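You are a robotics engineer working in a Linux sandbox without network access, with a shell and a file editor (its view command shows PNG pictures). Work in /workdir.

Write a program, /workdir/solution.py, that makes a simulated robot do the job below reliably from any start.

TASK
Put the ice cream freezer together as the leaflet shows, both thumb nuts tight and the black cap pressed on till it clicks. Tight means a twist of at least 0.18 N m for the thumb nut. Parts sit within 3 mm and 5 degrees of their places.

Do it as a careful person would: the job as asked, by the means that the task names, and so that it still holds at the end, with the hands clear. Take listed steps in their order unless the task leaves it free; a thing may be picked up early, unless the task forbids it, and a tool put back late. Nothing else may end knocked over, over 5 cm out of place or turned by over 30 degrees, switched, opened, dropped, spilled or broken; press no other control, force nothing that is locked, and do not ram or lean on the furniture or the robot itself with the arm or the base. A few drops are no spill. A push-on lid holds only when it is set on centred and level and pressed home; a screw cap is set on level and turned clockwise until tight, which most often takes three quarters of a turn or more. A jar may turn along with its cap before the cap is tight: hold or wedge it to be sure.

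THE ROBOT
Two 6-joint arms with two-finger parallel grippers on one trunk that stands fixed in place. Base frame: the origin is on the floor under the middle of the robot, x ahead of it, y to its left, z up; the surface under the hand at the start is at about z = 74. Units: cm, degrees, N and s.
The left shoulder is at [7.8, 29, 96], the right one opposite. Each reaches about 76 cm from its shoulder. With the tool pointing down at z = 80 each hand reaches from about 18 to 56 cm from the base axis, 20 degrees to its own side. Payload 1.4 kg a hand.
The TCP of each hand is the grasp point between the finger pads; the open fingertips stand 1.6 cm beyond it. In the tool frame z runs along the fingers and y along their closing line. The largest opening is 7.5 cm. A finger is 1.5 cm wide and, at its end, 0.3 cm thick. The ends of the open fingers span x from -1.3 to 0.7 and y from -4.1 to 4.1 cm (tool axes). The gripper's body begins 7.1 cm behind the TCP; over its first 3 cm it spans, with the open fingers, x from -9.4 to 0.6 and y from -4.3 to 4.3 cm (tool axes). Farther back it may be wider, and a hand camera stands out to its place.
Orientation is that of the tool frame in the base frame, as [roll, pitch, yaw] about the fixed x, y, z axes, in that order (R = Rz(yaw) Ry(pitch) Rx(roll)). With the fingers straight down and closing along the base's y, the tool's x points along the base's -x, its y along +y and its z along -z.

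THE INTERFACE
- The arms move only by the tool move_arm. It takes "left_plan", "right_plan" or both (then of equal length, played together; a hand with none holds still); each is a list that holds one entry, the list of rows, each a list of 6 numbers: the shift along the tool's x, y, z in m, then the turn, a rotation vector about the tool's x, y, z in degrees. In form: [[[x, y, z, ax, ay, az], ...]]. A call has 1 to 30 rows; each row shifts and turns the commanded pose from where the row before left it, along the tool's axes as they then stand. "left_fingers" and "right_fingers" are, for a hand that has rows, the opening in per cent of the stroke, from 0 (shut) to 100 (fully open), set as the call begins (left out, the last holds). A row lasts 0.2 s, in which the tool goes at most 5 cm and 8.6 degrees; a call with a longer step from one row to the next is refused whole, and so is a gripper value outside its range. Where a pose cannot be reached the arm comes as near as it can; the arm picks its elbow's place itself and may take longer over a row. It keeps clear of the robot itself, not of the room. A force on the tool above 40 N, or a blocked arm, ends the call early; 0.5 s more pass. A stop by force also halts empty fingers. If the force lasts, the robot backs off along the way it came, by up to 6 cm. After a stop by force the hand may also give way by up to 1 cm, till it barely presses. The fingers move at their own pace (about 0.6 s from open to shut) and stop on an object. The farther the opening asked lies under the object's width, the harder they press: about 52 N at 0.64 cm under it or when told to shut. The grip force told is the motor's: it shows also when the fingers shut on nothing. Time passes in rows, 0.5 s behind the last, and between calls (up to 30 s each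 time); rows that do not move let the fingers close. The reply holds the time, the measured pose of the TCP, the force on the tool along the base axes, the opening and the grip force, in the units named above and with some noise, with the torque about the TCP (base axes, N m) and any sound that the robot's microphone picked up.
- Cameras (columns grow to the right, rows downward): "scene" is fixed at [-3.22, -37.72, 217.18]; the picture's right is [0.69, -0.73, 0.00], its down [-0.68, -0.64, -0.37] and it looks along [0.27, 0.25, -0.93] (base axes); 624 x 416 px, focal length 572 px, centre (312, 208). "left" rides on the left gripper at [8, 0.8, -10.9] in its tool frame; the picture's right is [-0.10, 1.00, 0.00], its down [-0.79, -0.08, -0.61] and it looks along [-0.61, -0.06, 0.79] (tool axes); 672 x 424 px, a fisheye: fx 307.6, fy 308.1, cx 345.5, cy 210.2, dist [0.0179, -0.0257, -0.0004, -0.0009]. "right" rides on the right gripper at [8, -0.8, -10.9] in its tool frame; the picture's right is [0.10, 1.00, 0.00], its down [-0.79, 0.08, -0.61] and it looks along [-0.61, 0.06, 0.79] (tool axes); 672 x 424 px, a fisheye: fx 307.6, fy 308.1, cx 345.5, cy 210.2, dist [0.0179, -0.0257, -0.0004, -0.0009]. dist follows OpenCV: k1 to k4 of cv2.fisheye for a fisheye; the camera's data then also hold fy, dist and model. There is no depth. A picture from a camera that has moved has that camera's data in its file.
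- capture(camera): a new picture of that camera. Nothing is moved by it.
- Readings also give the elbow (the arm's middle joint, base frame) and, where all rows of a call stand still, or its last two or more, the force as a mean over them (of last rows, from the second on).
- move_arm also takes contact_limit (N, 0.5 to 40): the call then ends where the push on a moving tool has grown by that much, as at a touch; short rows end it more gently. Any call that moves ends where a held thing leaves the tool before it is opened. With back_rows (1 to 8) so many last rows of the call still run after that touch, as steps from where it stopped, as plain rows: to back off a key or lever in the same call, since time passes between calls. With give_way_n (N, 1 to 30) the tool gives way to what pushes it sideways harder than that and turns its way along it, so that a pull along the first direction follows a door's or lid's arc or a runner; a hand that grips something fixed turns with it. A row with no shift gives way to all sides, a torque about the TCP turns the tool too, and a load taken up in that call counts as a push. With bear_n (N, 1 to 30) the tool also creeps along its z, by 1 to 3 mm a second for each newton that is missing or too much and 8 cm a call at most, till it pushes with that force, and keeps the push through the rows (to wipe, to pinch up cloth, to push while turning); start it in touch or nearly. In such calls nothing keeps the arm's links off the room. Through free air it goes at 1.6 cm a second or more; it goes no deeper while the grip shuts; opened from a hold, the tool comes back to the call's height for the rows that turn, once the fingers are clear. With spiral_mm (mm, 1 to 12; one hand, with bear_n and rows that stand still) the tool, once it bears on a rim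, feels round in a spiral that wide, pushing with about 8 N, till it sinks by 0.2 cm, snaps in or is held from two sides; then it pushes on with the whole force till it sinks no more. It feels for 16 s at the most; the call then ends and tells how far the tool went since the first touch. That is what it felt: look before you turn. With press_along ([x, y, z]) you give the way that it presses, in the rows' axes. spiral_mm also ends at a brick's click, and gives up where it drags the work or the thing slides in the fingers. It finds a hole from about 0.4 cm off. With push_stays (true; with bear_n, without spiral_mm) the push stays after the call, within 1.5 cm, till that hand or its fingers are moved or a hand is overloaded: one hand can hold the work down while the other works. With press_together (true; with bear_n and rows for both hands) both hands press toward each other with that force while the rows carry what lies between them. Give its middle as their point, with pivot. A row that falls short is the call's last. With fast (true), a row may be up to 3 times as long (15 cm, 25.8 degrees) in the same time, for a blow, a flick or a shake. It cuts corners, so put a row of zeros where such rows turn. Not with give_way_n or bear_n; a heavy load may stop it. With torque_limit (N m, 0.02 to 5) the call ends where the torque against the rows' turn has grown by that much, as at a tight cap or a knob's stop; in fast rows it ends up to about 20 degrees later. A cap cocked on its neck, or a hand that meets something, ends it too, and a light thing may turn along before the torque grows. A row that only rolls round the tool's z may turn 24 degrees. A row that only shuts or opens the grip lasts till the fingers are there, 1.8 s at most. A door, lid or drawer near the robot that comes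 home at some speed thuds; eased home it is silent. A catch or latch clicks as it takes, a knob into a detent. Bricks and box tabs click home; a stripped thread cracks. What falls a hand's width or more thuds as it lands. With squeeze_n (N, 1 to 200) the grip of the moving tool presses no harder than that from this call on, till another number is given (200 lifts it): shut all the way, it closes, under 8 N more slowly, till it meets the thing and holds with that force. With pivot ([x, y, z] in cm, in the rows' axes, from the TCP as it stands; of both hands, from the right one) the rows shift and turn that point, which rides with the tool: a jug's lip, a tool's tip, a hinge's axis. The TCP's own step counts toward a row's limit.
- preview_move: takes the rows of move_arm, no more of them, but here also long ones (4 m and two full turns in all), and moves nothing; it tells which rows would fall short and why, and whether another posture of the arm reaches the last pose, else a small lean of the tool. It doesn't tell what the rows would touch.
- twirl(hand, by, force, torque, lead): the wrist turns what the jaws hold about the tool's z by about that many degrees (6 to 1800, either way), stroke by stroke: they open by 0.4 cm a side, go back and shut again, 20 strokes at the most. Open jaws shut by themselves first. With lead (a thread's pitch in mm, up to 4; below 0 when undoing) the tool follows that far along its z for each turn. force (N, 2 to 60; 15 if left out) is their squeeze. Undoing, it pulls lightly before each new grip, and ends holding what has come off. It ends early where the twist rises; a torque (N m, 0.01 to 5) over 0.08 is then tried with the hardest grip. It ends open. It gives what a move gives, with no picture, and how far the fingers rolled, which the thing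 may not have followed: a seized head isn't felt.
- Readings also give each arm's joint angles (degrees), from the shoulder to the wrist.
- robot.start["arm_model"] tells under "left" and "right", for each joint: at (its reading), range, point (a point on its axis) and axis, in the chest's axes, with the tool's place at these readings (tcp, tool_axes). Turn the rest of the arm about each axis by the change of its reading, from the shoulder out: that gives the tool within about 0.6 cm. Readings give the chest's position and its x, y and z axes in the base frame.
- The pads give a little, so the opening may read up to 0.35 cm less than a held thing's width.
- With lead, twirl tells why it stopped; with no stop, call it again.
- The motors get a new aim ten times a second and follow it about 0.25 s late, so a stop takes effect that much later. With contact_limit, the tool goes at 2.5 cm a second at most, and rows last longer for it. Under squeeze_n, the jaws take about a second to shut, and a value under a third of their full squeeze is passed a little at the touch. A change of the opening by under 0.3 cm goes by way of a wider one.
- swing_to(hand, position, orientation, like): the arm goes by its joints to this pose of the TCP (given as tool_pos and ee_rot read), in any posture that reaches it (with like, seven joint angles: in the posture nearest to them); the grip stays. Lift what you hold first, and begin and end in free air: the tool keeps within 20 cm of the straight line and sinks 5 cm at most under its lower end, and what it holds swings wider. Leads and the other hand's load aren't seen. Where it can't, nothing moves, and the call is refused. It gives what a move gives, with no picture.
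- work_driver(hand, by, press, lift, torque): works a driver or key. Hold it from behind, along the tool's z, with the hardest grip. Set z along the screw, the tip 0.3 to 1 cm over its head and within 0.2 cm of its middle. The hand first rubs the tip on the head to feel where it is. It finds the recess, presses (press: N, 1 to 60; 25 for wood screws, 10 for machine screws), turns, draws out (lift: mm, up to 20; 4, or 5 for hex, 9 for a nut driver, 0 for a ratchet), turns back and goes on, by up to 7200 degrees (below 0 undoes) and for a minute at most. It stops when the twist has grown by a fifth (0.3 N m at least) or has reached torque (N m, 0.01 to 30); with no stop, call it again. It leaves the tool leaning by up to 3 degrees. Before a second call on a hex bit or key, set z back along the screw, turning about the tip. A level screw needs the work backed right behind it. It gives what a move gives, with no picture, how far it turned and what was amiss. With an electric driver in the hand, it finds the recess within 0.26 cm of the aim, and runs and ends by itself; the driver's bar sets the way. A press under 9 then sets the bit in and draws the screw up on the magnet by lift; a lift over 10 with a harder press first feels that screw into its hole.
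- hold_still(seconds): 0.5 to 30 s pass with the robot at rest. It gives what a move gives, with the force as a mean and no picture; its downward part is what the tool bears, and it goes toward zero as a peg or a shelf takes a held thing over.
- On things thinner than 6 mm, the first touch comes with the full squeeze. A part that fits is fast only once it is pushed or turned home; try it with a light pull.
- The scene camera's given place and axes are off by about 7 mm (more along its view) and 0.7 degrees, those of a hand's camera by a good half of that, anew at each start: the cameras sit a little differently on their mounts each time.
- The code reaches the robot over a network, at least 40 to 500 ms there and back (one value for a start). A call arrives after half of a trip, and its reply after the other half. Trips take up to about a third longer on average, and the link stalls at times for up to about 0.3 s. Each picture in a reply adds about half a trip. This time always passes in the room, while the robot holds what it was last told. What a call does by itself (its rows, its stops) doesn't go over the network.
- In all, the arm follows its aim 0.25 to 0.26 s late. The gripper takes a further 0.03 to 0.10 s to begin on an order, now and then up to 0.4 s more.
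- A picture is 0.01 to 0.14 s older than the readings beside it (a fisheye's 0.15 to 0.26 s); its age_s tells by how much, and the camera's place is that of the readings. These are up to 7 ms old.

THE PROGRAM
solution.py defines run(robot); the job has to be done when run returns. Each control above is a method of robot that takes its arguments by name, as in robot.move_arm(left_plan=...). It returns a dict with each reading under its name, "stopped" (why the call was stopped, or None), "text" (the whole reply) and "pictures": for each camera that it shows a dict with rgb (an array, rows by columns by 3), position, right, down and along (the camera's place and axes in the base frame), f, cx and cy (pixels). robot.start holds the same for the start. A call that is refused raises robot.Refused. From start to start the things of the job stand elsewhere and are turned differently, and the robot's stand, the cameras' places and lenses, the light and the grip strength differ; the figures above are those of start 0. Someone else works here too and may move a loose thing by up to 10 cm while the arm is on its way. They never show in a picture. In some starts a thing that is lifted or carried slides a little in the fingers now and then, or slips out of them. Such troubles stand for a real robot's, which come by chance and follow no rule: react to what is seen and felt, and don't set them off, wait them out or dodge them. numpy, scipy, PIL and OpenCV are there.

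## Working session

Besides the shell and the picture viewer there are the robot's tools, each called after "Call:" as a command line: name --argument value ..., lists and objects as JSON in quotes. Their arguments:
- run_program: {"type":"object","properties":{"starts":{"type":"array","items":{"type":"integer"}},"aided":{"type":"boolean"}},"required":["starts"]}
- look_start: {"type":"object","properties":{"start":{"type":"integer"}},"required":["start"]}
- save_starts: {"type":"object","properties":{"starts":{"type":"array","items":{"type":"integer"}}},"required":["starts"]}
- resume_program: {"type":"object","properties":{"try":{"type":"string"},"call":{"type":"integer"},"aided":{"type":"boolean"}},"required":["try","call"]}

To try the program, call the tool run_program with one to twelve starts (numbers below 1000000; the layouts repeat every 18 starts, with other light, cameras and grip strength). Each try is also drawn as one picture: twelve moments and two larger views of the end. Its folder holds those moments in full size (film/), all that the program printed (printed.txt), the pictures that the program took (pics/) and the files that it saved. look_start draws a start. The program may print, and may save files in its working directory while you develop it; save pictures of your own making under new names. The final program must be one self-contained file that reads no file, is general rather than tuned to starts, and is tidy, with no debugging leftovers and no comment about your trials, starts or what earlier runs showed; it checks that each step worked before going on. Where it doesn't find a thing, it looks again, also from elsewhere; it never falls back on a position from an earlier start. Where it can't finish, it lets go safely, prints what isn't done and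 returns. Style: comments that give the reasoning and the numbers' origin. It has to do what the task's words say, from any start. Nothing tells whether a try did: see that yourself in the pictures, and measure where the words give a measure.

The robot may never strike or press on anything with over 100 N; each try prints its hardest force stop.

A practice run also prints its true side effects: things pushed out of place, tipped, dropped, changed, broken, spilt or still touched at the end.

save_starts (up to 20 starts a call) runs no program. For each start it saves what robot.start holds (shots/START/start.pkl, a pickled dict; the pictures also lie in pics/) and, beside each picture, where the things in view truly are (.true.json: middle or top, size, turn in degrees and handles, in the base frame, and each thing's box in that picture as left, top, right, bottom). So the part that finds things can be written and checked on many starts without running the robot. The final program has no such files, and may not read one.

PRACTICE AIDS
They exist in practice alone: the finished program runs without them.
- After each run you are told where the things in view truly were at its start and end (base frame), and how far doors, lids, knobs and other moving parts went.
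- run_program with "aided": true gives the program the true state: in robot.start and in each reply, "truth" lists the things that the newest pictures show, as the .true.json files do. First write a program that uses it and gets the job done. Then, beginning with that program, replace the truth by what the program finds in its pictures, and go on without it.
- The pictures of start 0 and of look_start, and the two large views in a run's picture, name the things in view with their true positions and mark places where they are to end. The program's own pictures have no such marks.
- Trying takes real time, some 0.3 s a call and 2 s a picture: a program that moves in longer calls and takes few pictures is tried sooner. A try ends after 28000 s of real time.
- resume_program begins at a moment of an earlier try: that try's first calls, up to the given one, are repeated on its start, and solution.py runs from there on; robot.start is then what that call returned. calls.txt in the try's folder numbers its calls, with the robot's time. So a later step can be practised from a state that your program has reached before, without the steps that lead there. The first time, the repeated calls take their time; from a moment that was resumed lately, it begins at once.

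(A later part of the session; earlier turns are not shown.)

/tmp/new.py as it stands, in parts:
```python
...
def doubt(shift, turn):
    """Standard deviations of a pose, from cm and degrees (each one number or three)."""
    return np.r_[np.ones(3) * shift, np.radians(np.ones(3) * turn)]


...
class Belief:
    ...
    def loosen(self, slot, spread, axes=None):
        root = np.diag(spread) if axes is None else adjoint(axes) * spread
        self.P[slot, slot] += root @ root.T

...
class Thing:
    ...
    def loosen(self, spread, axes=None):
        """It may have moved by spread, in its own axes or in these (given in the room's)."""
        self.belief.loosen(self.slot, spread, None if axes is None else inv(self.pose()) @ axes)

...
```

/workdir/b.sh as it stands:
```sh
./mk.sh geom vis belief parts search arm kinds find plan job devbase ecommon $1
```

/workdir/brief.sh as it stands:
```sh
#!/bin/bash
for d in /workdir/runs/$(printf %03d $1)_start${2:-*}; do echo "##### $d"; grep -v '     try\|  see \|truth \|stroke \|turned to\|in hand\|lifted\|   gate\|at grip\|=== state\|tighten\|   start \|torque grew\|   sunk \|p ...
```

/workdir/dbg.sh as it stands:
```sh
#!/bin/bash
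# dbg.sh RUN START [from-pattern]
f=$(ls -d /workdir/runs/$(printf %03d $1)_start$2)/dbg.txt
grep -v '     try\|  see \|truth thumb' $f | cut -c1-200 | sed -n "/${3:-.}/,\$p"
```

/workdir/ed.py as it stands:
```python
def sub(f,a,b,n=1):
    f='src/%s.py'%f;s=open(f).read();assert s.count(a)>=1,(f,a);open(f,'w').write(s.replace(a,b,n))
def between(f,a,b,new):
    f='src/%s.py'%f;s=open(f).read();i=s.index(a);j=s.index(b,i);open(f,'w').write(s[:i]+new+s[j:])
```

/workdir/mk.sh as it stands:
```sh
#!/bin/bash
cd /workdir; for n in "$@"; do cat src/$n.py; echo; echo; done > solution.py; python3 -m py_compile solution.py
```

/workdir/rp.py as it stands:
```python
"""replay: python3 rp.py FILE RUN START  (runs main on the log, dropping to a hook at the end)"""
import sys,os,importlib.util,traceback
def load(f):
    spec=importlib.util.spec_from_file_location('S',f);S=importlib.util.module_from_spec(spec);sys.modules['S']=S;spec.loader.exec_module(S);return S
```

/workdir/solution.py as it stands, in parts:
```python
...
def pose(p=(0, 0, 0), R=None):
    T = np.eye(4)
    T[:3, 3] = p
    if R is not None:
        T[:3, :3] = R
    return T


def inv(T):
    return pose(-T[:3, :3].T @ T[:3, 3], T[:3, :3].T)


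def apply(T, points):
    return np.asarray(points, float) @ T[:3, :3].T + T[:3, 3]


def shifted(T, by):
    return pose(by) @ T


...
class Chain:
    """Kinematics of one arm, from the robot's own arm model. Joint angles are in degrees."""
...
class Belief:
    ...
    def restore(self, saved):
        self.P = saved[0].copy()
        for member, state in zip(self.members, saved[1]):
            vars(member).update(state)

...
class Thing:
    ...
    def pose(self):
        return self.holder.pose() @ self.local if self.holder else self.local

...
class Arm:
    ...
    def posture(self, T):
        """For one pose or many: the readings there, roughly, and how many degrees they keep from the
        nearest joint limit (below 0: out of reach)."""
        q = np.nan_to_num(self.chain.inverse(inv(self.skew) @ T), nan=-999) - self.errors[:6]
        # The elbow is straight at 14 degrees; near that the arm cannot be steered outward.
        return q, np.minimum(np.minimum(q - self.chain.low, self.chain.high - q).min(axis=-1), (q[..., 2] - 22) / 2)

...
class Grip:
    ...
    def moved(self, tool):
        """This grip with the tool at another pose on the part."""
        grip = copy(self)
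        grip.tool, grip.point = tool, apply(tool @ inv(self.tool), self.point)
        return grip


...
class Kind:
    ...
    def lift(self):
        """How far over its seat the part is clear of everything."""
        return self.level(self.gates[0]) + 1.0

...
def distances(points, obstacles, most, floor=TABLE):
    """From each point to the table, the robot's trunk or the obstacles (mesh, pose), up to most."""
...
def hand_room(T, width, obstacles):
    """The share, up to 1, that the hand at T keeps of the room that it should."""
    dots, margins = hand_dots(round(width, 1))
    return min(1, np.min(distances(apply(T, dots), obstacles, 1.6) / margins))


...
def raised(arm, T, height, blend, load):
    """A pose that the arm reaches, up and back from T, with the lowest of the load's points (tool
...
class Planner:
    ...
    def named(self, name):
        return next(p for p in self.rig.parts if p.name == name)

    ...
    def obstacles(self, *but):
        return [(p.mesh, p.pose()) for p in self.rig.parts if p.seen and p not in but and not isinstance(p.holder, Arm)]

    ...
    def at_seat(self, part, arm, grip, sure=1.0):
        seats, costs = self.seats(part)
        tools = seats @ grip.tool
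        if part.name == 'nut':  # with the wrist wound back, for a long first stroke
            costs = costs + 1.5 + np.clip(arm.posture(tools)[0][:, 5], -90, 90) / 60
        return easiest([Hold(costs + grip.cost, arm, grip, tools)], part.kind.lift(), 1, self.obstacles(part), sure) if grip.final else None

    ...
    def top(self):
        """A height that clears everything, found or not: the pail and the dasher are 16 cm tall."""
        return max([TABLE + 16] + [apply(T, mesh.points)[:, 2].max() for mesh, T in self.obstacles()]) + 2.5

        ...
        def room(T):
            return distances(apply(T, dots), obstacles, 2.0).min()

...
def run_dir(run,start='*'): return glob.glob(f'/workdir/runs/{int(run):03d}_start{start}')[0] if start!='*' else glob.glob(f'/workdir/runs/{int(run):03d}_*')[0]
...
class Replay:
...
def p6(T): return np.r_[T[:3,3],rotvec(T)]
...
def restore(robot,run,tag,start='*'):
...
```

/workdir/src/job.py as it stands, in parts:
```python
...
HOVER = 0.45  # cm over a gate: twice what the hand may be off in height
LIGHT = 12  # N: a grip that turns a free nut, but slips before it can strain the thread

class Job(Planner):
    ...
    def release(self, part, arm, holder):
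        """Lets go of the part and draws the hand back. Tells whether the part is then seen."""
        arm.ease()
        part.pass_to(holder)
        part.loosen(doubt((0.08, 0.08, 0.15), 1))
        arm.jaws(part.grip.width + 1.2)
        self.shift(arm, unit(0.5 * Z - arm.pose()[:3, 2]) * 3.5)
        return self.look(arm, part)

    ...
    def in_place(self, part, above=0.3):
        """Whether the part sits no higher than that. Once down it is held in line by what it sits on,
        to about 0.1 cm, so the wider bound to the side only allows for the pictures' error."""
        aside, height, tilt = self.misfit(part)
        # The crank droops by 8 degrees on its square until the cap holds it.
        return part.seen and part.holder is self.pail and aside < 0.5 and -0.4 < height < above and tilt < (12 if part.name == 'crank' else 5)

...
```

```bash
cd /workdir; sed -n '/^SCREW left 8 150/,/^PICK nut left/p' runs/036_start12/dbg.txt | cut -c1-175 | grep -v '  see ' | head -90; ./dbg.sh 36 19 'FIT crank' | head -40
```

```text
SCREW left 8 150.0 320.0
   stroke 1 [0.01 0.61 0.42] drags [] False off [-0.14 -0.05 -0.09]
      truth thumb nut [26.3, -18.4, 74.7] 45.0 0 [74.0, 75.5]
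      truth thumb nut [46.9, 17.7, 90.4] 158.0 0 [89.7, 91.2]
     turned to 151 torque 0.04 [ 4.3 -1.   0.6]
   stroke 2 [0.01 0.58 0.47] drags [0.04] False off [-0.05 -0.02 -0.11]
      truth thumb nut [26.3, -18.4, 74.7] 45.0 0 [74.0, 75.5]
      truth thumb nut [46.9, 17.7, 90.4] -10.0 0 [89.6, 91.1]
     turned to 151 torque 0.04 [ 1.7 -0.2  0.6]
   stroke 3 [0.02 0.55 0.38] drags [0.04 0.04] False off [-0.17 -0.15 -0.09]
      truth thumb nut [26.3, -18.4, 74.7] 45.0 0 [74.0, 75.5]
      truth thumb nut [46.9, 17.7, 90.4] -170.0 0 [89.6, 91.1]
     turned to 151 torque 0.04 [ 6.7 -2.2  1.9]
   stroke 4 [0.03 0.52 0.51] drags [0.04 0.04 0.04] False off [ 0.15 -0.3  -0.05]
      truth thumb nut [26.3, -18.4, 74.7] 45.0 0 [74.0, 75.5]
      truth thumb nut [46.9, 17.7, 90.3] 18.0 0 [89.6, 91.1]
     turned to 151 torque 0.08 [ 5.2 -2.2  0.3]
   stroke 5 [0.03 0.46 0.37] drags [0.04 0.04 0.08] False off [-0.03 -0.15  0.06]
      truth thumb nut [26.3, -18.4, 74.7] 45.0 0 [74.0, 75.5]
      truth thumb nut [46.9, 17.7, 90.3] -152.0 0 [89.5, 91.0]
     turned to 151 torque 0.08 [-2.1  0.2 -1.7]
   stroke 6 [0.03 0.42 0.37] drags [0.04 0.08 0.08] False off [-0.19 -0.12 -0.02]
      truth thumb nut [26.3, -18.4, 74.7] 45.0 0 [74.0, 75.5]
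      truth thumb nut [46.9, 17.7, 90.2] 54.0 0 [89.5, 91.0]
     turned to 151 torque 0.06 [ 2.1 -0.4  0.6]
   stroke 7 [0.03 0.38 0.41] drags [0.08 0.08 0.06] False off [-0.   -0.17  0.05]
      truth thumb nut [26.3, -18.4, 74.7] 45.0 0 [74.0, 75.5]
      truth thumb nut [46.9, 17.7, 90.2] -119.0 0 [89.4, 90.9]
     turned to 151 torque 0.07 [ 5.2 -1.5  0.9]
   stroke 8 [0.03 0.33 0.37] drags [0.08 0.06 0.07] False off [-0.22 -0.12 -0.05]
      truth thumb nut [26.3, -18.4, 74.7] 45.0 0 [74.0, 75.5]
      truth thumb nut [46.9, 17.7, 90.1] 71.0 0 [89.4, 90.9]
     turned to 151 torque 0.07 [-1.   0.  -1.7]
   stroke 9 [0.03 0.29 0.38] drags [0.06 0.07 0.07] False off [-0.03 -0.18  0.01]
      truth thumb nut [26.3, -18.4, 74.7] 45.0 0 [74.0, 75.5]
      truth thumb nut [46.9, 17.7, 90.1] -96.0 0 [89.3, 90.8]
     turned to 151 torque 0.07 [ 2.4 -1.9  0.2]
   stroke 10 [0.04 0.25 0.45] drags [0.07 0.07 0.07] False off [ 0.03 -0.16 -0.09]
      truth thumb nut [26.3, -18.4, 74.7] 45.0 0 [74.0, 75.5]
      truth thumb nut [46.9, 17.7, 90.0] 101.0 0 [89.3, 90.8]
     turned to 151 torque 0.09 [ 7.2 -1.8  0.2]
   stroke 11 [0.04 0.2  0.45] drags [0.07 0.07 0.09] False off [-0.01 -0.15  0.03]
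      truth thumb nut [26.3, -18.4, 74.7] 45.0 0 [74.0, 75.5]
      truth thumb nut [46.9, 17.7, 90.0] -72.0 0 [89.2, 90.7]
     turned to 151 torque 0.05 [ 6.6 -1.9 -0.1]
   stroke 12 [0.04 0.15 0.47] drags [0.07 0.09 0.05] False off [-0.01 -0.21 -0.1 ]
      truth thumb nut [26.3, -18.4, 74.7] 45.0 0 [74.0, 75.5]
      truth thumb nut [46.9, 17.7, 89.9] 119.0 0 [89.2, 90.7]
     turned to 151 torque 0.04 [ 4.4 -1.6 -0.4]
   stroke 13 [0.03 0.11 0.41] drags [0.09 0.05 0.04] False off [-0.23 -0.09  0.05]
      truth thumb nut [26.3, -18.4, 74.7] 45.0 0 [74.0, 75.5]
      truth thumb nut [46.9, 17.7, 89.9] -34.0 0 [89.1, 90.6]
     turned to 151 torque 0.10 [ 4.3 -2.5  0.2]
   stroke 14 [0.03 0.06 0.41] drags [0.05 0.04 0.1 ] False off [ 0.05 -0.24 -0.12]
      truth thumb nut [26.3, -18.4, 74.7] 45.0 0 [74.0, 75.5]
      truth thumb nut [46.9, 17.7, 89.8] 155.0 0 [89.1, 90.6]
   # 287 move_arm stopped in row 8 (left hand): the torque grew by the amount asked; the commanded pose is now the measured one {'stopped in row 8 (left hand)': 'the torque gr
     turned to 270 torque -0.17 [ 9.7 -1.7  2.4]
   # 288 move_arm stopped in row 2 (left hand): the held thing left the tool; the commanded pose is now the measured one {'stopped in row 2 (left hand)': 'the held thing left 
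   stroke 15 [0.03 0.05 0.42] drags [0.05 0.04 0.1 ] False off [-0.06  0.05  0.29]
      truth thumb nut [26.3, -18.4, 74.7] 45.0 0 [74.0, 75.5]
      truth thumb nut [46.8, 17.7, 89.8] 148.0 0 [89.1, 90.6]
   # 294 move_arm stopped in row 13 (left hand): the held thing left the tool; the commanded pose is now the measured one {'stopped in row 13 (left hand)': 'the held thing lef
     turned to 236 torque -0.04 [ 6.4 -2.1  1.8]
   stroke 16 [0.03 0.04 0.31] drags [0.05 0.04 0.1 ] False off [-0.23  0.21 -0.11]
      truth thumb nut [26.3, -18.4, 74.7] 45.0 0 [74.0, 75.5]
      truth thumb nut [46.8, 17.7, 89.8] 147.0 0 [89.1, 90.6]
   # 303 move_arm stopped in row 8 (left hand): the torque grew by the amount asked; the commanded pose is now the measured one {'stopped in row 8 (left hand)': 'the torque gr
     turned to 266 torque -0.05 [-4.8  3.2 -2.3]
   # 304 move_arm stopped in row 2 (left hand): the held thing left the tool; the commanded pose is now the measured one {'stopped in row 2 (left hand)': 'the held thing left 
   stroke 17 [0.04 0.03 0.32] drags [0.05 0.04 0.1 ] False off [ 0.26 -0.57 -0.01]
      truth thumb nut [26.3, -18.4, 74.7] 45.0 0 [74.0, 75.5]
      truth thumb nut [46.7, 17.7, 89.8] 147.0 0 [89.1, 90.6]
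   # 311 move_arm stopped in row 14 (left hand): the held thing left the tool; the commanded pose is now the measured one {'stopped in row 14 (left hand)': 'the held thing lef
     turned to 225 torque -0.02 [ 3.2 -2.   0.4]
   stroke 18 [0.02 0.03 0.33] drags [0.05 0.04 0.1 ] False off [ 0.09  0.07 -0.06]
      truth thumb nut [26.3, -18.4, 74.7] 45.0 0 [74.0, 75.5]
      truth thumb nut [46.7, 17.7, 89.8] 146.0 0 [89.1, 90.6]
   # 318 move_arm stopped in row 3 (left hand): the torque grew by the amount asked; the commanded pose is now the measured one {'stopped in row 3 (left hand)': 'the torque gr
     turned to 316 torque -0.10 [3.5 0.2 2. ]
     tighten 308 310.0 0.20 [-4.3  1.5  0.5]
      truth thumb nut [26.3, -18.4, 74.7] 45.0 0 [74.0, 75.5]
      truth thumb nut [46.7, 17.7, 89.8] 141.0 0 [89.1, 90.6]
     tighten 304 306.0 0.26 [-3.6 -0.3 -0.1]
      truth thumb nut [26.3, -18.4, 74.7] 45.0 0 [74.0, 75.5]
      truth thumb nut [46.7, 17.7, 89.8] 137.0 0 [89.1, 90.6]
     tighten 300 302.7 0.32 [-3.8  1.2  0.1]
      truth thumb nut [26.3, -18.4, 74.7] 45.0 0 [74.0, 75.5]
      truth thumb nut [46.7, 17.7, 89.8] 134.0 0 [89.1, 90.6]
     tighten 296 299.1 0.43 [-4.1  0.1  0.3]
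FIT crank cost 1.7 lean 41
=== state crank_over at call 502
   gate dasher 15.8 off [-0.33 -0.09  0.57] [ 0.53  0.23 -0.29] F [ 0.2 -0.2  2.2]
   gate dasher 15.8 off [-0.17  0.02 -0.26] [ 0.36  0.44 -0.2 ] F [-0.3 -1.6  1.8]
   gate dasher 15.8 off [-0.06 -0.04 -0.16] [0.2  0.13 0.  ] F [ 2.3 -1.7 -0.6]
   sunk [ 0.12 -0.13  1.02] F [ 0.4 -0.5  3.6]
      truth crank [44.3, 14.9, 91.7] 171.0 2 [89.0, 94.3]
   released crank [ 0.47 -0.06  0.16] True False
      truth crank [44.0, 14.9, 91.5] 170.0 8 [88.5, 94.6]
=== state crank6 at call 517
PICK cap left cost 0.1 lean 8 [34.81 -8.92 75.98]
at grip left # 524 true [34.83 -8.93 76.01] err [ 0.03 -0.01  0.04] [-0.15 -0.24  0.07] F [-3.   3.2  1.4] [0.05 0.03 0.05] w 3.88 0.0
lifted left # 527 true [34.85 -8.64 77.85]  F [-0.6 -0.3 -2.7] [-0.04 -0.01  0.03] w 1.74 56.2
   in hand moved [ 0.05 -0.05  0.04 -0.02  0.34  0.3 ]
      truth crank cap [35.2, -8.7, 76.8] -79.0 1 [75.9, 77.8]
FIT cap cost 0.0 lean 8
=== state cap_over at call 528
   gate dasher 15.8 off [-0.12 -0.03  0.51] [-0.37  0.1   0.99] F [-7.1  2.6 -2.1]
   gate dasher 15.8 off [ 0.09  0.03 -0.01] [-0.06  0.08  0.84] F [-1.5  0.9  0.8]
   gate dasher 15.8 off [-0.12  0.08 -0.35] [0.15 0.76 0.25] F [ 4.  -1.3 -0.1]
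   gate dasher 15.8 off [-0.11  0.09 -0.34] [ 0.21  0.77 -0.13] F [ 1.6 -0.7 -1.6]
   gate dasher 15.8 off [ 0.01  0.04 -0.01] [-0.2   0.03  0.09] F [ 3.4 -1.4 -1. ]
   sunk [0.15 0.41 0.61] F [0.9 0.  2.5]
      truth crank cap [47.1, 14.2, 91.8] -43.0 2 [90.9, 92.7]
   # 542 move_arm None {'heard': 'snap'}
   press 8 [ 0.14 -0.04  0.39] F [-0.7  0.1  7.6] snap
      truth crank cap [47.1, 14.3, 91.4] -44.0 2 [90.5, 92.4]
   released cap [ 0.16 -0.    0.12] True True
      truth crank cap [47.1, 14.3, 91.4] -44.0 0 [90.5, 92.3]
=== state cap7 at call 546
DONE [('canister', True), ('dasher', True), ('lid', True), ('bridge', True), ('nut', True), ('nut', True), ('crank', True), ('cap', True)]
```

```bash
cd /workdir && cat > /tmp/p.py <<'E'
from ed import *
sub('job',"        part.loosen(doubt((0.08, 0.08, 0.15), 1))\n","        part.loosen(doubt((0.08, 0.08, 0.15), (1, DROOP * 0.7, 1) if part.name == 'crank' else 1))\n")
sub('job',"LIGHT = 12","DROOP = 8  # degrees by which the crank hangs on its square until the cap holds it\nLIGHT = 12")
sub('job',"""        # The crank droops by 8 degrees on its square until the cap holds it.
        return part.seen and part.holder is self.pail and aside < 0.5 and -0.4 < height < above and tilt < (12 if part.name == 'crank' else 5)""","""        return part.seen and part.holder is self.pail and aside < 0.5 and -0.4 < height < above and tilt < 5 + DROOP * (part.name == 'crank')""")
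E
PYTHONPATH=. python3 /tmp/p.py; ./b.sh m1
```

```text
(no output)
```

Call:
run_program --starts '[14,24,25,27,30,32]' --aided true

```text
start 14: the program ran to its end; ended at 1177 s after 621 calls; force stops 0; side effects: none; picture: runs/037_start14/film.png
truly, at the start (base frame, cm): freezer pail middle [53.5, 20.3, 81.9], turned -91.0 degrees; cream canister middle [50.9, 43.2, 79.6], turned -2.0 degrees; dasher middle [39.7, 2.2, 81.9], turned 47.0 degrees; canister lid middle [54.3, 57.0, 75.2], turned -35.0 degrees; bridge middle [53.8, -17.2, 75.7], turned -108.0 degrees; crank middle [72.5, -18.1, 76.5], turned -50.0 degrees; thumb nut middle [37.6, 23.6, 74.7], turned 22.0 degrees; thumb nut middle [34.3, -16.4, 74.7], turned -17.0 degrees; crank cap middle [43.6, -20.2, 74.9], turned 80.0 degrees
truly, at the end (base frame, cm): freezer pail middle [53.5, 20.3, 81.9], turned -92.0 degrees; cream canister middle [53.5, 20.3, 80.8], turned -33.0 degrees; canister lid middle [53.6, 20.4, 87.0], turned -68.0 degrees; bridge middle [53.6, 20.4, 88.8], turned 88.0 degrees; crank middle [56.7, 20.3, 91.6], turned -2.0 degrees; thumb nut middle [53.8, 30.2, 89.8], turned 20.0 degrees; thumb nut middle [53.2, 10.4, 89.8], turned -72.0 degrees; crank cap middle [53.7, 20.4, 91.4], turned 125.0 degrees

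start 24: the program ran to its end; ended at 1067 s after 515 calls; force stops 0; side effects: none; picture: runs/037_start24/film.png
truly, at the start (base frame, cm): freezer pail middle [40.7, 18.0, 81.9], turned -86.0 degrees; cream canister middle [45.6, 38.3, 79.6], turned -38.0 degrees; dasher middle [57.1, 16.9, 81.9], turned 116.0 degrees; canister lid middle [29.3, 43.4, 75.2], turned 89.0 degrees; bridge middle [54.7, -17.1, 75.7], turned -91.0 degrees; crank middle [33.3, 0.8, 76.5], turned -3.0 degrees; thumb nut middle [36.8, -7.8, 74.7], turned 104.0 degrees; thumb nut middle [24.8, -25.8, 74.7], turned -34.0 degrees; crank cap middle [27.3, 13.7, 74.9], turned 55.0 degrees; bridge rest middle [54.7, -17.1, 74.6], turned -91.0 degrees
truly, at the end (base frame, cm): freezer pail middle [40.7, 18.0, 81.9], turned -87.0 degrees; cream canister middle [40.7, 17.9, 80.8], turned -72.0 degrees; canister lid middle [40.6, 17.9, 87.0], turned 55.0 degrees; bridge middle [40.7, 18.0, 88.8], turned -87.0 degrees; crank middle [43.6, 18.0, 91.7], turned 3.0 degrees; thumb nut middle [41.3, 8.1, 89.8], turned 10.0 degrees; thumb nut middle [40.1, 27.9, 89.8], turned -32.0 degrees; crank cap middle [40.6, 17.9, 91.4], turned -168.0 degrees

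start 25: the program ran to its end; ended at 1232 s after 569 calls; force stops 0; side effects: none; picture: runs/037_start25/film.png
truly, at the start (base frame, cm): freezer pail middle [44.2, 2.5, 81.9], turned 3.0 degrees; cream canister middle [63.6, 7.0, 79.6], turned 114.0 degrees; dasher middle [48.7, 24.8, 81.9], turned -115.0 degrees; canister lid middle [48.8, 40.5, 75.2], turned 118.0 degrees; bridge middle [62.6, -23.2, 75.7], turned -90.0 degrees; crank middle [38.1, -21.8, 76.5], turned -51.0 degrees; thumb nut middle [54.9, -11.3, 74.7], turned -150.0 degrees; thumb nut middle [53.9, -39.8, 74.7], turned -168.0 degrees; crank cap middle [51.7, -17.2, 74.9], turned 0.0 degrees; bridge rest middle [62.6, -23.2, 74.6], turned -90.0 degrees
truly, at the end (base frame, cm): freezer pail middle [44.2, 2.5, 81.9], turned 2.0 degrees; cream canister middle [44.4, 2.4, 80.8], turned 86.0 degrees; dasher middle [44.3, 2.4, 83.5], turned -178.0 degrees; canister lid middle [44.3, 2.4, 87.0], turned 68.0 degrees; bridge middle [44.2, 2.5, 88.8], turned 2.0 degrees; crank middle [44.5, -0.6, 91.6], turned -86.0 degrees; thumb nut middle [34.3, 2.1, 89.8], turned -85.0 degrees; thumb nut middle [54.1, 2.9, 89.8], turned -153.0 degrees; crank cap middle [44.2, 2.4, 91.4], turned 18.0 degrees

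start 27: the program ran to its end; ended at 98 s after 56 calls; force stops 0; side effects: churn dasher is still touched; picture: runs/037_start27/film.png
truly, at the start (base frame, cm): freezer pail middle [39.3, 22.2, 81.9], turned -179.0 degrees; cream canister middle [62.8, 15.3, 79.6], turned -173.0 degrees; dasher middle [26.3, 40.7, 81.9], turned -100.0 degrees; canister lid middle [57.3, 56.2, 75.2], turned 0.0 degrees; bridge middle [51.6, -12.4, 75.7], turned -102.0 degrees; crank middle [36.0, -5.0, 76.5], turned 161.0 degrees; thumb nut middle [34.8, 9.6, 74.7], turned -165.0 degrees; thumb nut middle [40.5, 4.0, 74.7], turned 165.0 degrees; crank cap middle [56.0, 2.9, 74.9], turned -41.0 degrees; bridge rest middle [51.6, -12.4, 74.6], turned -102.0 degrees
truly, at the end (base frame, cm): freezer pail middle [39.3, 22.2, 81.9], turned -179.0 degrees; cream canister middle [39.2, 22.2, 80.8], turned -179.0 degrees; dasher middle [26.2, 40.5, 82.0], turned -100.0 degrees; canister lid middle [57.3, 56.2, 75.2], turned 0.0 degrees; bridge middle [51.6, -12.4, 75.7], turned -102.0 degrees; crank middle [36.0, -5.0, 76.5], turned 161.0 degrees; thumb nut middle [34.8, 9.6, 74.7], turned -165.0 degrees; thumb nut middle [40.5, 4.0, 74.7], turned 165.0 degrees; crank cap middle [56.0, 2.9, 74.9], turned -41.0 degrees

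start 30: the program ran to its end; ended at 874 s after 474 calls; force stops 0; side effects: none; picture: runs/037_start30/film.png
truly, at the start (base frame, cm): freezer pail middle [47.2, 7.8, 81.9], turned 92.0 degrees; cream canister middle [41.8, 31.2, 79.6], turned -95.0 degrees; dasher middle [28.0, 19.8, 81.9], turned -132.0 degrees; canister lid middle [42.1, 43.6, 75.2], turned -32.0 degrees; bridge middle [42.4, -25.3, 75.7], turned -78.0 degrees; crank middle [31.8, 4.7, 76.5], turned 124.0 degrees; thumb nut middle [26.3, -18.4, 74.7], turned 45.0 degrees; thumb nut middle [54.7, -7.5, 74.7], turned -172.0 degrees; crank cap middle [32.0, -26.7, 74.9], turned -7.0 degrees; bridge rest middle [42.4, -25.3, 74.6], turned -78.0 degrees
truly, at the end (base frame, cm): freezer pail middle [47.3, 7.8, 81.9], turned 92.0 degrees; cream canister middle [47.2, 7.9, 80.8], turned -140.0 degrees; canister lid middle [47.3, 7.8, 87.0], turned -50.0 degrees; bridge middle [47.2, 7.7, 88.8], turned -87.0 degrees; crank middle [44.3, 7.7, 91.7], turned -178.0 degrees; thumb nut middle [46.9, 17.7, 89.8], turned 7.0 degrees; thumb nut middle [47.7, -2.1, 89.8], turned 152.0 degrees; crank cap middle [47.3, 7.8, 91.4], turned 27.0 degrees; bridge rest middle [42.4, -25.3, 74.6], turned -78.0 degrees

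start 32: the program ran to its end; ended at 673 s after 421 calls; force stops 0; side effects: none; picture: runs/037_start32/film.png
truly, at the start (base frame, cm): freezer pail middle [53.5, 20.3, 81.9], turned -91.0 degrees; cream canister middle [50.9, 43.1, 79.6], turned -2.0 degrees; dasher middle [39.7, 2.2, 81.9], turned 47.0 degrees; canister lid middle [54.3, 57.0, 75.2], turned -35.0 degrees; bridge middle [53.8, -17.2, 75.7], turned -108.0 degrees; crank middle [72.5, -18.1, 76.5], turned -50.0 degrees; thumb nut middle [37.6, 23.5, 74.7], turned 22.0 degrees; thumb nut middle [34.3, -16.4, 74.7], turned -17.0 degrees; crank cap middle [43.6, -20.3, 74.9], turned 80.0 degrees
truly, at the end (base frame, cm): freezer pail middle [53.5, 20.3, 81.9], turned -91.0 degrees; cream canister middle [53.5, 20.2, 80.8], turned -23.0 degrees; dasher middle [53.7, 20.2, 83.5], turned 89.0 degrees; canister lid middle [53.6, 20.2, 87.0], turned -67.0 degrees; bridge middle [46.9, 45.4, 74.5], turned -157.0 degrees; crank middle [72.5, -18.1, 76.5], turned -50.0 degrees; thumb nut middle [37.6, 23.5, 74.7], turned 22.0 degrees; thumb nut middle [34.3, -16.4, 74.7], turned -17.0 degrees; crank cap middle [43.6, -20.3, 74.9], turned 80.0 degrees
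```

```bash
cd /workdir; ./brief.sh 37 2>&1 | cut -c1-170 | uniq | awk '/survey [0-9]+ missing/{c++; if(c>3) next} !/survey/{c=0} {print}' | head -150; tail -22 runs/037_start27/dbg.txt
```

```text
##### /workdir/runs/037_start14
  survey 0 missing []
PICK canister left cost 0.5 lean 20 | FIT canister cost 0.2 lean 20  | rel[0.060.0.15]True | 
PICK dasher left cost 0.7 lean 24 | FIT dasher cost 0.3 lean 24  | rel[0.03-0.020.18] | 
PICK lid left cost 0.7 lean 24 | FIT lid cost 0.3 lean 24  | rel[0.060.010.09]True | 
PICK bridge right cost 22.5 lean 8 | the crank is not where it was
  survey 0 missing []
PICK bridge right cost 24.2 lean 0 | SET DOWN bridge [47.   0.  74.6  0.   0.   0. ] cost 15.9 lean 0
  survey 0 missing []
PICK bridge left cost 10.1 lean 40 | FIT bridge cost 8.5 lean 40  |      wiggled from 1.6382593842430673 to 1.5481111417618614
     wiggled from 1.6217252845990764 to 1.0713187189773912
rel[0.140.060.29]True | 
PICK nut left cost 1.6 lean 20 |    # 231 move_arm stopped in row 5 (left hand): the held thing left the tool; the commanded pose is now the measured one {'stopped in row
the nut left the fingers
  survey 0 missing []
PICK nut left cost 2.1 lean 16 | FIT nut cost 1.3 lean 16  | rel[0.030.570.26]True | 
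SCREW left 32 190.0 330.0   | PICK nut left cost 1.9 lean 24 | FIT nut cost 1.6 lean 24  |    # 389 move_arm stopped in row 8 (left hand): the held thing left the tool; t
the nut left the fingers
  survey 0 missing ['nut']
  survey 1 missing []
PICK nut left cost 2.5 lean 20 | FIT nut cost 2.2 lean 20  | rel[0.0.580.21]True | 
SCREW left 40 170.0 300.0   | PICK crank right cost 16.4 lean 48 | SET DOWN crank [ 40.33   6.1   74.    -0.     0.   -22.5 ] cost 1.6 lean 48
PICK crank left cost 0.3 lean 16 | FIT crank cost 0.2 lean 16  |      wiggled from 1.2896176515155844 to 0.9470608578820503
rel[0.120.147.48]True | 
PICK cap left cost 1.8 lean 40 | FIT cap cost 0.8 lean 38  | rel[0.180.050.36]True | 
DONE [('canister', True), ('dasher', True), ('lid', True), ('bridge', True), ('nut', True), ('nut', True), ('crank', True), ('cap', True)]
##### /workdir/runs/037_start24
  survey 0 missing []
PICK canister left cost 0.1 lean 8 | FIT canister cost 0.0 lean 8  | rel[0.130.010.16]True | 
PICK dasher left cost 0.6 lean 20 | FIT dasher cost 0.3 lean 20  | rel[0.21-0.010.27] | 
PICK lid left cost 0.0 lean 0 | FIT lid cost 0.0 lean 0  | rel[0.130.020.15]True | 
PICK bridge right cost 5.3 lean 40 | FIT bridge cost 2.5 lean 40  |      wiggled from 0.9734080430451506 to 1.0728748249630051
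     wiggled from 0.9859422820242791 to 0.10428028663568156
rel[0.110.020.61]True | 
PICK nut left cost 1.0 lean 8 | FIT nut cost 1.0 lean 9  |      wiggled from 0.77394279639487 to 0.5564109586957855
rel[0.010.580.17]True | 
SCREW left 8 315.0 485.0   | PICK nut left cost 2.8 lean 28 | FIT nut cost 1.7 lean 28  |      wiggled from 0.8151891109937353 to 0.5975846928304165
rel[0.050.620.31]True | 
SCREW left 0 345.0 515.0   | PICK crank left cost 0.5 lean 8 | FIT crank cost 0.1 lean 8  |    route short by -0.025175252584096253
rel[0.150.27.52]True | 
PICK cap left cost 2.0 lean 12 | FIT cap cost 1.1 lean 11  |    press 12 [ 0.05 -0.15  0.46] F [ 0.1  1.  14.8] snap
rel[0.10.080.31]True | 
DONE [('canister', True), ('dasher', True), ('lid', True), ('bridge', True), ('nut', True), ('nut', True), ('crank', True), ('cap', True)]
##### /workdir/runs/037_start25
  survey 0 missing ['dasher', 'lid']
  survey 1 missing []
PICK canister left cost 1.8 lean 40 | FIT canister cost 0.9 lean 40  | rel[0.140.020.07]True | 
PICK dasher left cost 0.6 lean 20 | FIT dasher cost 0.2 lean 20  | rel[0.290.020.06]True | 
PICK lid left cost 0.3 lean 16 | FIT lid cost 0.2 lean 16  | rel[0.260.030.08]True | 
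PICK bridge right cost 11.8 lean 16 | FIT bridge cost 8.9 lean 16  |      wiggled from 1.0029868561861228 to 0.4723709381878187
rel[0.17-0.238.59] | 
PICK bridge left cost 1.0 lean 20 | FIT bridge cost 0.4 lean 16  |      wiggled from 1.0104022910580248 to 0.6806914662738386
rel[0.130.110.22]True | 
PICK nut right cost 1.5 lean 16 | FIT nut cost 1.2 lean 15  | rel[0.030.60.35]True | 
SCREW left 0 210.0 380.0   | PICK nut right cost 3.2 lean 40 | FIT nut cost 2.3 lean 40  | rel[0.050.610.24]True | 
SCREW left 48 260.0 370.0   | PICK crank left cost 2.0 lean 32 | FIT crank cost 1.5 lean 33  | rel[0.10.197.17]True | 
PICK cap right cost 0.7 lean 24 | FIT cap cost 0.3 lean 24  |    press 12 [ 0.17 -0.16  0.33] F [-3.  -2.1 13.4] snap
rel[0.160.080.38]True | 
DONE [('canister', True), ('dasher', True), ('lid', True), ('bridge', True), ('nut', True), ('nut', True), ('crank', True), ('cap', True)]
##### /workdir/runs/037_start27
  survey 0 missing ['lid']
  survey 1 missing []
PICK canister left cost 1.6 lean 36 | FIT canister cost 0.7 lean 36  | the canister left the fingers
   # 37 move_arm stopped in row 1 (left hand): the held thing left the tool; the commanded pose is now the measured one {'stopped in row 1 (left hand)': 'the held thing l
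  survey 0 missing ['canister']
  survey 1 missing []
PICK dasher left cost 0.4 lean 12 | FIT dasher cost 1.5 lean 12  | no clear way for the left hand
FIT dasher cost 4.5 lean 12  | no clear way for the left hand
FIT dasher cost 7.5 lean 12  | no clear way for the left hand
FIT dasher cost 10.5 lean 12  | no clear way for the left hand
FIT dasher cost 13.5 lean 12  | no clear way for the left hand
FIT dasher cost 16.5 lean 12  | no clear way for the left hand
FIT dasher cost 19.5 lean 12  | no clear way for the left hand
FIT dasher cost 22.5 lean 12  | no clear way for the left hand
FIT dasher cost 25.5 lean 12  | no clear way for the left hand
FIT dasher cost 28.5 lean 12  | no clear way for the left hand
FIT dasher cost 31.5 lean 12  | no clear way for the left hand
FIT dasher cost 34.5 lean 12  | no clear way for the left hand
FIT dasher cost 37.5 lean 12  | no clear way for the left hand
FIT dasher cost 40.5 lean 12  | no clear way for the left hand
SET DOWN dasher [39. 50. 74.  0.  0.  0.] cost 0.6 lean 12
no clear way for the left hand
SET DOWN dasher [27. 45. 74.  0.  0.  0.] cost 0.6 lean 12
no clear way for the left hand
SET DOWN dasher [ 47.   40.   74.   -0.    0.  -22.5] cost 0.6 lean 12
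no clear way for the left hand
DONE [('canister', True), ('dasher', False), ('lid', False), ('bridge', False), ('nut', False), ('nut', False), ('crank', False), ('cap', False)]
##### /workdir/runs/037_start30
  survey 0 missing []
PICK canister left cost 0.3 lean 16 | FIT canister cost 0.2 lean 17  | rel[0.06-0.010.1 | 
PICK dasher left cost 0.7 lean 20 | FIT dasher cost 0.3 lean 20  | rel[0.060.010.07]True | 
PICK lid left cost 0.3 lean 16 | the lid is not where it was
  survey 0 missing []
PICK lid left cost 0.3 lean 16 | FIT lid cost 0.2 lean 17  | rel[0.06-0.0.1 | 
PICK bridge left cost 4.5 lean 40 | FIT bridge cost 3.1 lean 40  | rel[0.030.050.76]True | 
PICK nut left cost 1.4 lean 16 | FIT nut cost 1.2 lean 16  | rel[0.020.570.39]True | 
SCREW left 8 330.0 500.0   | PICK nut right cost 1.8 lean 20 |    route short by -0.32694201283771074
   route short by -0.295694578002764
FIT nut cost 1.6 lean 20  | rel[0.020.550.54]True | 
SCREW right 32 40.0 170.0   | PICK crank left cost 3.1 lean 16 | FIT crank cost 1.0 lean 16  | rel[0.120.177.5] | 
PICK cap left cost 1.6 lean 36 | FIT cap cost 0.8 lean 37  | rel[0.080.050.61]True | 
DONE [('canister', True), ('dasher', True), ('lid', True), ('bridge', True), ('nut', True), ('nut', True), ('crank', True), ('cap', True)]
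##### /workdir/runs/037_start32
  survey 0 missing ['crank', 'lid']
  survey 1 missing ['lid']
  survey 2 missing ['lid']
PICK canister left cost 0.5 lean 20 | FIT canister cost 0.2 lean 20  | rel[0.060.020.12]True | 
PICK dasher left cost 0.7 lean 24 | FIT dasher cost 0.3 lean 24  | rel[0.28-0.080.11] | 
PICK lid left cost 0.7 lean 24 | FIT lid cost 0.3 lean 24  | rel[0.220.11.51]True | 
PICK bridge right cost 112.8 lean 8 | SET DOWN bridge [47.   0.  74.6  0.   0.   0. ] cost 106.5 lean 8
PICK bridge left cost 112.5 lean 16 | SET DOWN bridge [51.  45.  74.6  0.  -0.  22.5] cost 106.1 lean 15
PICK bridge left cost 112.1 lean 8 | SET DOWN bridge [47.  45.  74.   0.   0.  22.5] cost 100.1 lean 7
PICK bridge left cost 112.0 lean 0 | SET DOWN bridge [47.  45.  74.  -0.  -0.  22.5] cost 100.1 lean 0
PICK bridge left cost 112.0 lean 0 | SET DOWN bridge [47.  45.  74.   0.   0.  22.5] cost 104.4 lean 0
PICK bridge left cost 112.0 lean 0 | SET DOWN bridge [47.  45.  74.  -0.   0.  22.5] cost 102.3 lean 0
PICK bridge left cost 112.0 lean 0 | SET DOWN bridge [47.  45.  74.  -0.   0.  22.5] cost 100.0 lean 0
PICK bridge left cost 112.0 lean 0 | SET DOWN bridge [47.  45.  74.  -0.   0.  22.5] cost 107.2 lean 0
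PICK bridge left cost 112.0 lean 0 | SET DOWN bridge [47.  45.  74.6 -0.   0.  22.5] cost 106.0 lean 0
PICK bridge left cost 112.0 lean 0 | SET DOWN bridge [47.  45.  74.6  0.   0.  22.5] cost 106.0 lean 1
  survey 0 missing []
PICK bridge left cost 112.0 lean 1 | SET DOWN bridge [47.  45.  74.6 -0.   0.  22.5] cost 106.0 lean 0
PICK bridge left cost 112.0 lean 0 | SET DOWN bridge [47.  45.  74.   0.  -0.  22.5] cost 100.0 lean 0
PICK bridge left cost 112.0 lean 0 | SET DOWN bridge [47.  45.  74.6 -0.   0.  22.5] cost 106.0 lean 0
PICK bridge left cost 112.0 lean 0 | SET DOWN bridge [47.  45.  74.   0.   0.  22.5] cost 100.0 lean 0
DONE [('canister', True), ('dasher', True), ('lid', True), ('bridge', False), ('nut', False), ('nut', False), ('crank', False), ('cap', False)]
no clear way for the left hand
FIT dasher cost 25.5 lean 12
no clear way for the left hand
FIT dasher cost 28.5 lean 12
no clear way for the left hand
FIT dasher cost 31.5 lean 12
no clear way for the left hand
FIT dasher cost 34.5 lean 12
no clear way for the left hand
FIT dasher cost 37.5 lean 12
no clear way for the left hand
FIT dasher cost 40.5 lean 12
no clear way for the left hand
=== state dasher1 at call 56
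SET DOWN dasher [39. 50. 74.  0.  0.  0.] cost 0.6 lean 12
no clear way for the left hand
SET DOWN dasher [27. 45. 74.  0.  0.  0.] cost 0.6 lean 12
no clear way for the left hand
SET DOWN dasher [ 47.   40.   74.   -0.    0.  -22.5] cost 0.6 lean 12
no clear way for the left hand
no clear way for the left hand
DONE [('canister', True), ('dasher', False), ('lid', False), ('bridge', False), ('nut', False), ('nut', False), ('crank', False), ('cap', False)]
```

```bash
cd /workdir && cat t25.py; ls shots; cat > t62.py <<'E'
# spread of the arms' learnt errors
import glob,pickle,numpy as np
from rp import load
S=load('solution.py');E=[];F=[]
for f in sorted(glob.glob('runs/03[5-7]_*/state_bridge3.pkl')):
    st=pickle.load(open(f,'rb'));M=st['members']
    for i in (0,4): 
        E.append(M[i+1]['errors'][:6]);F.append(S.p6(M[i]['local'])-np.r_[S.Chain(st['start']['arm_model']['left' if i==0 else 'right'],np.array(st['start']['chest position'])).base,0,0,0])
    print(f[5:17],st['start']['chest position'],S.Chain(st['start']['arm_model']['left'],np.array(st['start']['chest position'])).base,E[-2],F[-2])
print(np.mean(E,0),np.std(E,0),np.mean(F,0),np.std(F,0))
c=S.Chain(st['start']['arm_model']['left'],np.array(st['start']['chest position']));print(c.low,c.high,c.points)
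E
python3 t62.py
```

```text
# planner over all layouts (true poses), with parts put home one after the other
from dev import *
exec(src('geom','vis','belief','parts','search','arm','kinds','find','plan','devbase'))
def world(s):
    st=pickle.load(open(f'shots/{s}/start.pkl','rb'))
    class R: start=st;n=0
    rig=Rig(R);th=all_truth(s)
    for n in ['pail','canister','dasher','lid','bridge','nut','crank','cap']:
        for T in true_poses(th,n):
            p=Part(rig.belief,n);p.put(None,T,np.zeros(6));p.seen=True;rig.parts.append(p)
    pl=Planner(rig);p=Part(rig.belief,'rest');p.put(None,shifted(pl.named('bridge').pose(),-Z*1.2),np.zeros(6));p.seen=True;rig.parts.append(p)
    nuts=[p for p in rig.parts if p.name=='nut'];nuts[0].stud=STUD;nuts[1].stud=-STUD
    P=np.vstack([apply(T,m.points) for m,T in pl.obstacles()])[:,:2];pl.table=np.array([P.min(0),P.max(0)])
    return rig,pl
def lean(T): return 180-tilt_of(T)
def solve(rig,pl,p):
    out=''
    for k in range(5):
        t=time.time()
        try: h,direct=pl.plan(p,True)
        except Trouble as e: return out+' FAIL'
        out+=f' {h.arm.side[0]}{h.cost:.0f}/{lean(h.tool):.0f}'
        if direct: return out
        g=h.grip.moved(inv(p.pose())@h.tool)
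        put=pl.relay(p,[Hold(0,h.arm,g,None)],pl.finishes(p));T=put.tool@inv(g.tool)
        rest=min((r@S for r in p.kind.rests[p.name=='bridge':] for S in p.kind.alike),key=lambda R:np.linalg.norm(R[2,:3]-T[2,:3]))
        m=apply(T,p.mesh.middle);p.put(None,upright([*m[:2],0],yaw_of(T@inv(rest)))@rest,np.zeros(6))
        out+=f'>({m[0]:.0f},{m[1]:.0f},t{tilt_of(T):.0f},l{lean(put.tool):.0f})'
    return out+' LOOP'
if __name__=='__main__':
  for s in map(int,sys.argv[1:]):
    rig,pl=world(s);out=[];t0=time.time()
    for p in rig.parts[1:-1]:
        t=time.time();out.append(p.name+solve(rig,pl,p)+f' [{time.time()-t:.0f}s]')
        p.put(pl.named('pail'),inv(pl.named('pail').pose())@pl.seats(p)[0][1],np.zeros(6))
    print(s,' | '.join(out),flush=True)
0
1
10
11
12
13
14
16
17
2
3
4
5
6
7
8
9
035_start14/ [0.01, 0.0, 95.99] [ 6.01 30.   91.9 ] [ 0.53  0.12 -0.57 -0.52  1.97  0.99] [-0.69  0.16 -0.33 -0.13 -0.53 -0.  ]
035_start19/ [0.0, 0.03, 96.02] [ 6.   30.03 91.93] [ 0.84  0.87 -0.44 -0.18  1.92  2.29] [-0.61  0.36 -0.35 -0.17 -1.02  0.  ]
035_start22/ [-0.0, 0.0, 96.0] [ 6.   30.   91.91] [ 0.28  0.06  0.41  1.04  2.32 -1.34] [ 0.82  0.28 -0.43 -0.11 -1.04  0.  ]
035_start28/ [-0.01, 0.0, 96.01] [ 5.99 30.   91.92] [-1.14  0.59  0.03 -0.75 -1.71 -0.71] [-0.35  0.58 -0.15  0.08 -1.01  0.01]
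035_start31/ [-0.02, 0.01, 96.0] [ 5.98 30.01 91.91] [-0.42  0.48 -0.04  2.13 -2.1   6.64] [ 1.07  1.75 -0.35  0.14 -0.98  0.01]
036_start12/ [0.0, 0.01, 96.0] [ 6.   30.01 91.91] [-0.41  0.3   0.72  1.08  0.72  0.55] [ 0.93 -0.3  -0.28  0.   -1.14  0.01]
036_start14/ [0.01, 0.0, 95.99] [ 6.01 30.   91.9 ] [ 0.2   0.3  -0.4  -0.73  1.95  0.76] [-0.7   0.16 -0.34 -0.12 -0.66 -0.  ]
036_start19/ [0.0, 0.03, 96.02] [ 6.   30.03 91.93] [ 1.05  0.85 -0.5  -0.33  2.28  2.68] [-0.41  0.32 -0.31 -0.32 -0.99  0.  ]
036_start20/ [-0.0, 0.01, 95.99] [ 6.   30.01 91.9 ] [ 0.73  0.21  0.21  3.08  3.04 -2.92] [ 0.96 -0.28 -0.58  0.02 -1.17 -0.  ]
036_start21/ [0.01, -0.01, 95.99] [ 6.01 29.99 91.9 ] [-0.32  0.29 -0.12 -4.22  1.79 -1.48] [-1.78 -0.32 -0.16 -0.36 -0.71 -0.  ]
036_start23/ [-0.01, -0.01, 96.0] [ 5.99 29.99 91.91] [ 0.75  0.3   0.23 -0.14  3.15 -1.03] [ 0.89 -0.4  -0.32 -0.19 -1.18 -0.  ]
037_start14/ [0.01, 0.0, 95.99] [ 6.01 30.   91.9 ] [ 0.55  0.26 -0.66 -0.66  2.01  0.95] [-0.26 -0.23 -0.24 -0.18 -0.53 -0.  ]
037_start24/ [0.01, -0.0, 96.0] [ 6.01 30.   91.91] [-0.25  0.39  0.31  0.42 -1.32  3.03] [ 0.53  0.62 -0.15  0.04 -0.77  0.  ]
037_start25/ [0.01, -0.01, 96.01] [ 6.01 29.99 91.92] [-0.58  0.34  0.14  1.44 -0.66  1.61] [ 0.89 -0.27 -0.48 -0.36 -1.12 -0.  ]
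037_start30/ [0.01, -0.02, 96.01] [ 6.01 29.98 91.92] [ 0.19 -0.03  0.57  1.33  0.84  0.69] [ 0.86  0.26 -0.37 -0.08 -1.08 -0.  ]
037_start32/ [0.0, -0.0, 96.01] [ 6.   30.   91.92] [ 0.65 -0.22 -0.47 -1.13  2.18  0.93] [-0.4  -0.61 -0.31 -0.15 -0.66 -0.  ]
[0.07 0.2  0.   0.16 0.5  0.17] [0.47 0.29 0.39 1.73 1.68 1.96] [ 0.19  0.21 -0.28 -0.12 -0.78  0.  ] [0.77 0.5  0.13 0.18 0.33 0.  ]
[-148.  -88.    2.  -88.    2. -118.] [173. 118. 175.  88. 178. 118.] [[  6.    30.    91.92]
 [  8.    30.    96.01]
 [  8.    30.   122.41]
 [ 32.5   30.   128.4 ]
 [ 36.45  30.   121.01]
 [ 32.5   30.   117.47]]
```

```bash
cd /workdir && cat > t63.py <<'E'
from rp import load
import sys,os,time,pickle
S=load('solution.py');import numpy as np
from S import *
def state(run,st,tag):
    os.chdir('/tmp/sh');R=S.Replay(run,st)
    n=pickle.load(open(f'{S.run_dir(run,st)}/state_{tag}.pkl','rb'))['n'];R.start=next(r for c,k,r in R.log[n::-1] if c!='capture')
    return S.restore(R,run,tag,st)
if __name__=='__main__':
    job=state(37,27,'dasher1');part=job.named('dasher');arm=part.holder
    hold=job.at_seat(part,arm,part.grip.moved(inv(part.local)),0.3);goal=shifted(hold.tool,Z*part.kind.lift())
    print(p6(arm.pose()),arm.q,p6(goal),arm.posture(goal),job.top())
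    dots=job.load(arm);obs=job.obstacles();room=lambda T:distances(apply(T,dots),obs,2.0).min()
    print(room(arm.pose()),room(goal))
    for b in (0,.3,.6,1):
        for T in (arm.pose(),goal):
            U=raised(arm,T,job.top(),b,dots);print(b,U is not None and (p6(U),arm.posture(U),room(U)))
    for up in range(0,22,3): U=shifted(arm.pose(),Z*up);print(up,arm.posture(U),hand_room(U,7.5,[]),room(U))
E
python3 t63.py
```

```text
[ 25.5   39.83  89.3  -49.96 160.93   4.97] [-25.06  -5.92 129.71  48.81  93.24   8.57] [ 38.47  21.91 102.62  64.91 155.6   -5.95] (array([ 13.51,  19.12,  70.86,  83.78,  85.4 , -31.89]), np.float64(4.219981721436611)) 92.5
0.05024877589542598 1.0269668461930346
0 False
0 (array([ 35.56,  22.63, 107.99,  61.14, 144.4 ,  -3.09]), (array([ 13.47,   3.74,  78.33,  79.7 ,  85.41, -31.87]), np.float64(8.304970872964148)), np.float64(2.0))
0.3 False
0.3 (array([ 35.31,  22.86, 107.99,  61.14, 144.4 ,  -3.09]), (array([ 13.16,   3.09,  79.02,  79.68,  85.3 , -32.16]), np.float64(8.317157732077717)), np.float64(2.0))
0.6 False
0.6 (array([ 35.05,  23.09, 107.99,  61.14, 144.4 ,  -3.09]), (array([ 12.84,   2.43,  79.71,  79.68,  85.18, -32.45]), np.float64(8.31918681183086)), np.float64(2.0))
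1 False
1 (array([ 34.71,  23.4 , 107.99,  61.14, 144.4 ,  -3.09]), (array([ 12.4 ,   1.55,  80.62,  79.69,  85.01, -32.87]), np.float64(8.305698311083873)), np.float64(2.0))
0 (array([-25.02,  -5.74, 129.62,  48.83,  93.29,   8.57]), np.float64(39.169970882351265)) 1 0.05024877589542598
3 (array([-25.02,  -7.56, 124.15,  56.12,  93.29,   8.57]), np.float64(31.876328684994824)) 1 2.0
6 (array([-25.01,  -8.48, 118.05,  63.15,  93.29,   8.58]), np.float64(24.853558180064816)) 1 2.0
9 (array([-25.01,  -8.59, 111.33,  69.98,  93.29,   8.58]), np.float64(18.017044661872646)) 1 2.0
12 (array([-25.  ,  -7.93, 103.91,  76.73,  93.29,   8.59]), np.float64(11.265219479718482)) 1 2.0
15 (array([-25.  ,  -6.5 ,  95.69,  83.53,  93.29,   8.59]), np.float64(4.474297527548359)) 1 2.0
18 (array([-24.99,  -4.26,  86.45,  90.52,  93.29,   8.6 ]), np.float64(-2.5202870789824203)) 1 2.0
21 (array([-24.99,  -1.05,  75.8 ,  97.97,  93.3 ,   8.6 ]), np.float64(-9.97250609604491)) 1 2.0
```

```bash
cd /workdir && sed -n '1,50p' runs/037_start27/dbg.txt | cut -c1-220 | grep -v '  try'; grep -h -A3 '^at grip' runs/03[67]*/dbg.txt | grep '^at grip\|^lifted' | awk '{gsub(/\[/," ");gsub(/\]/," "); if($1=="at"){z=$9} else printf "%.1f ", $8-z}'
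```

```text
  survey 0 missing ['lid']
  survey 1 missing []
=== state begun at call 6
PICK canister left cost 1.6 lean 36 [61.06 10.51 84.88]
  see 8 left canister 248:0.75/1.9, bridge 169:0.87/0.6, cap 28:0.97/1.3
  see 10 left canister 301:0.77/0.8
  see 12 left canister 326:0.76/1.8
at grip left # 13 true [61.02 10.51 84.95] err [-0.06 -0.02  0.06] [-0.02  0.19  0.17] F [-6.9  1.7  0.6] [0.02 0.04 0.09] w 2.5 0.0
  see 16 left canister 321:0.80/2.0
lifted left # 16 true [60.45 10.71 85.66]  F [-0.4 -0.6 -4.3] [-0.11  0.    0.  ] w 0.37 56.3
   in hand moved [-0.35  0.06  0.    0.24  0.08  3.93]
      truth cream canister [61.3, 15.5, 80.2] -167.0 3 [74.3, 86.0]
FIT canister cost 0.7 lean 36
=== state canister_over at call 17
  see 18 left canister 324:0.85/2.6J, pail 141:1.00/1.7
2.1 2.3 2.3 1.0 2.0 1.7 2.4 2.8 1.5 1.9 1.8 1.6 1.4 1.4 1.8 1.7 2.4 1.7 2.1 1.1 1.6 1.8 1.5 2.1 2.2 1.4 0.5 2.0 1.6 1.7 2.0 1.2 2.0 2.5 2.5 2.1 2.1 2.2 2.5 2.1 1.5 1.6 0.8 2.3 1.8 2.3 2.3 2.5 1.4 2.2 1.8 1.8 1.4 2.5 1.7 1.9 2.0 2.2 1.5 1.9 2.6 2.4 1.6 2.0 1.7 2.3 2.5 0.8 1.9 2.3 1.6 3.9 2.2 2.4 1.4 2.5 0.7 2.5 2.1 2.3 2.2 0.9 2.1 1.7 2.4 2.1 1.4 2.1 1.8 1.5 1.2 1.9 1.6 1.6 1.8 1.6 1.7 1.6 1.4 1.9 1.4 1.6 1.8 
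```

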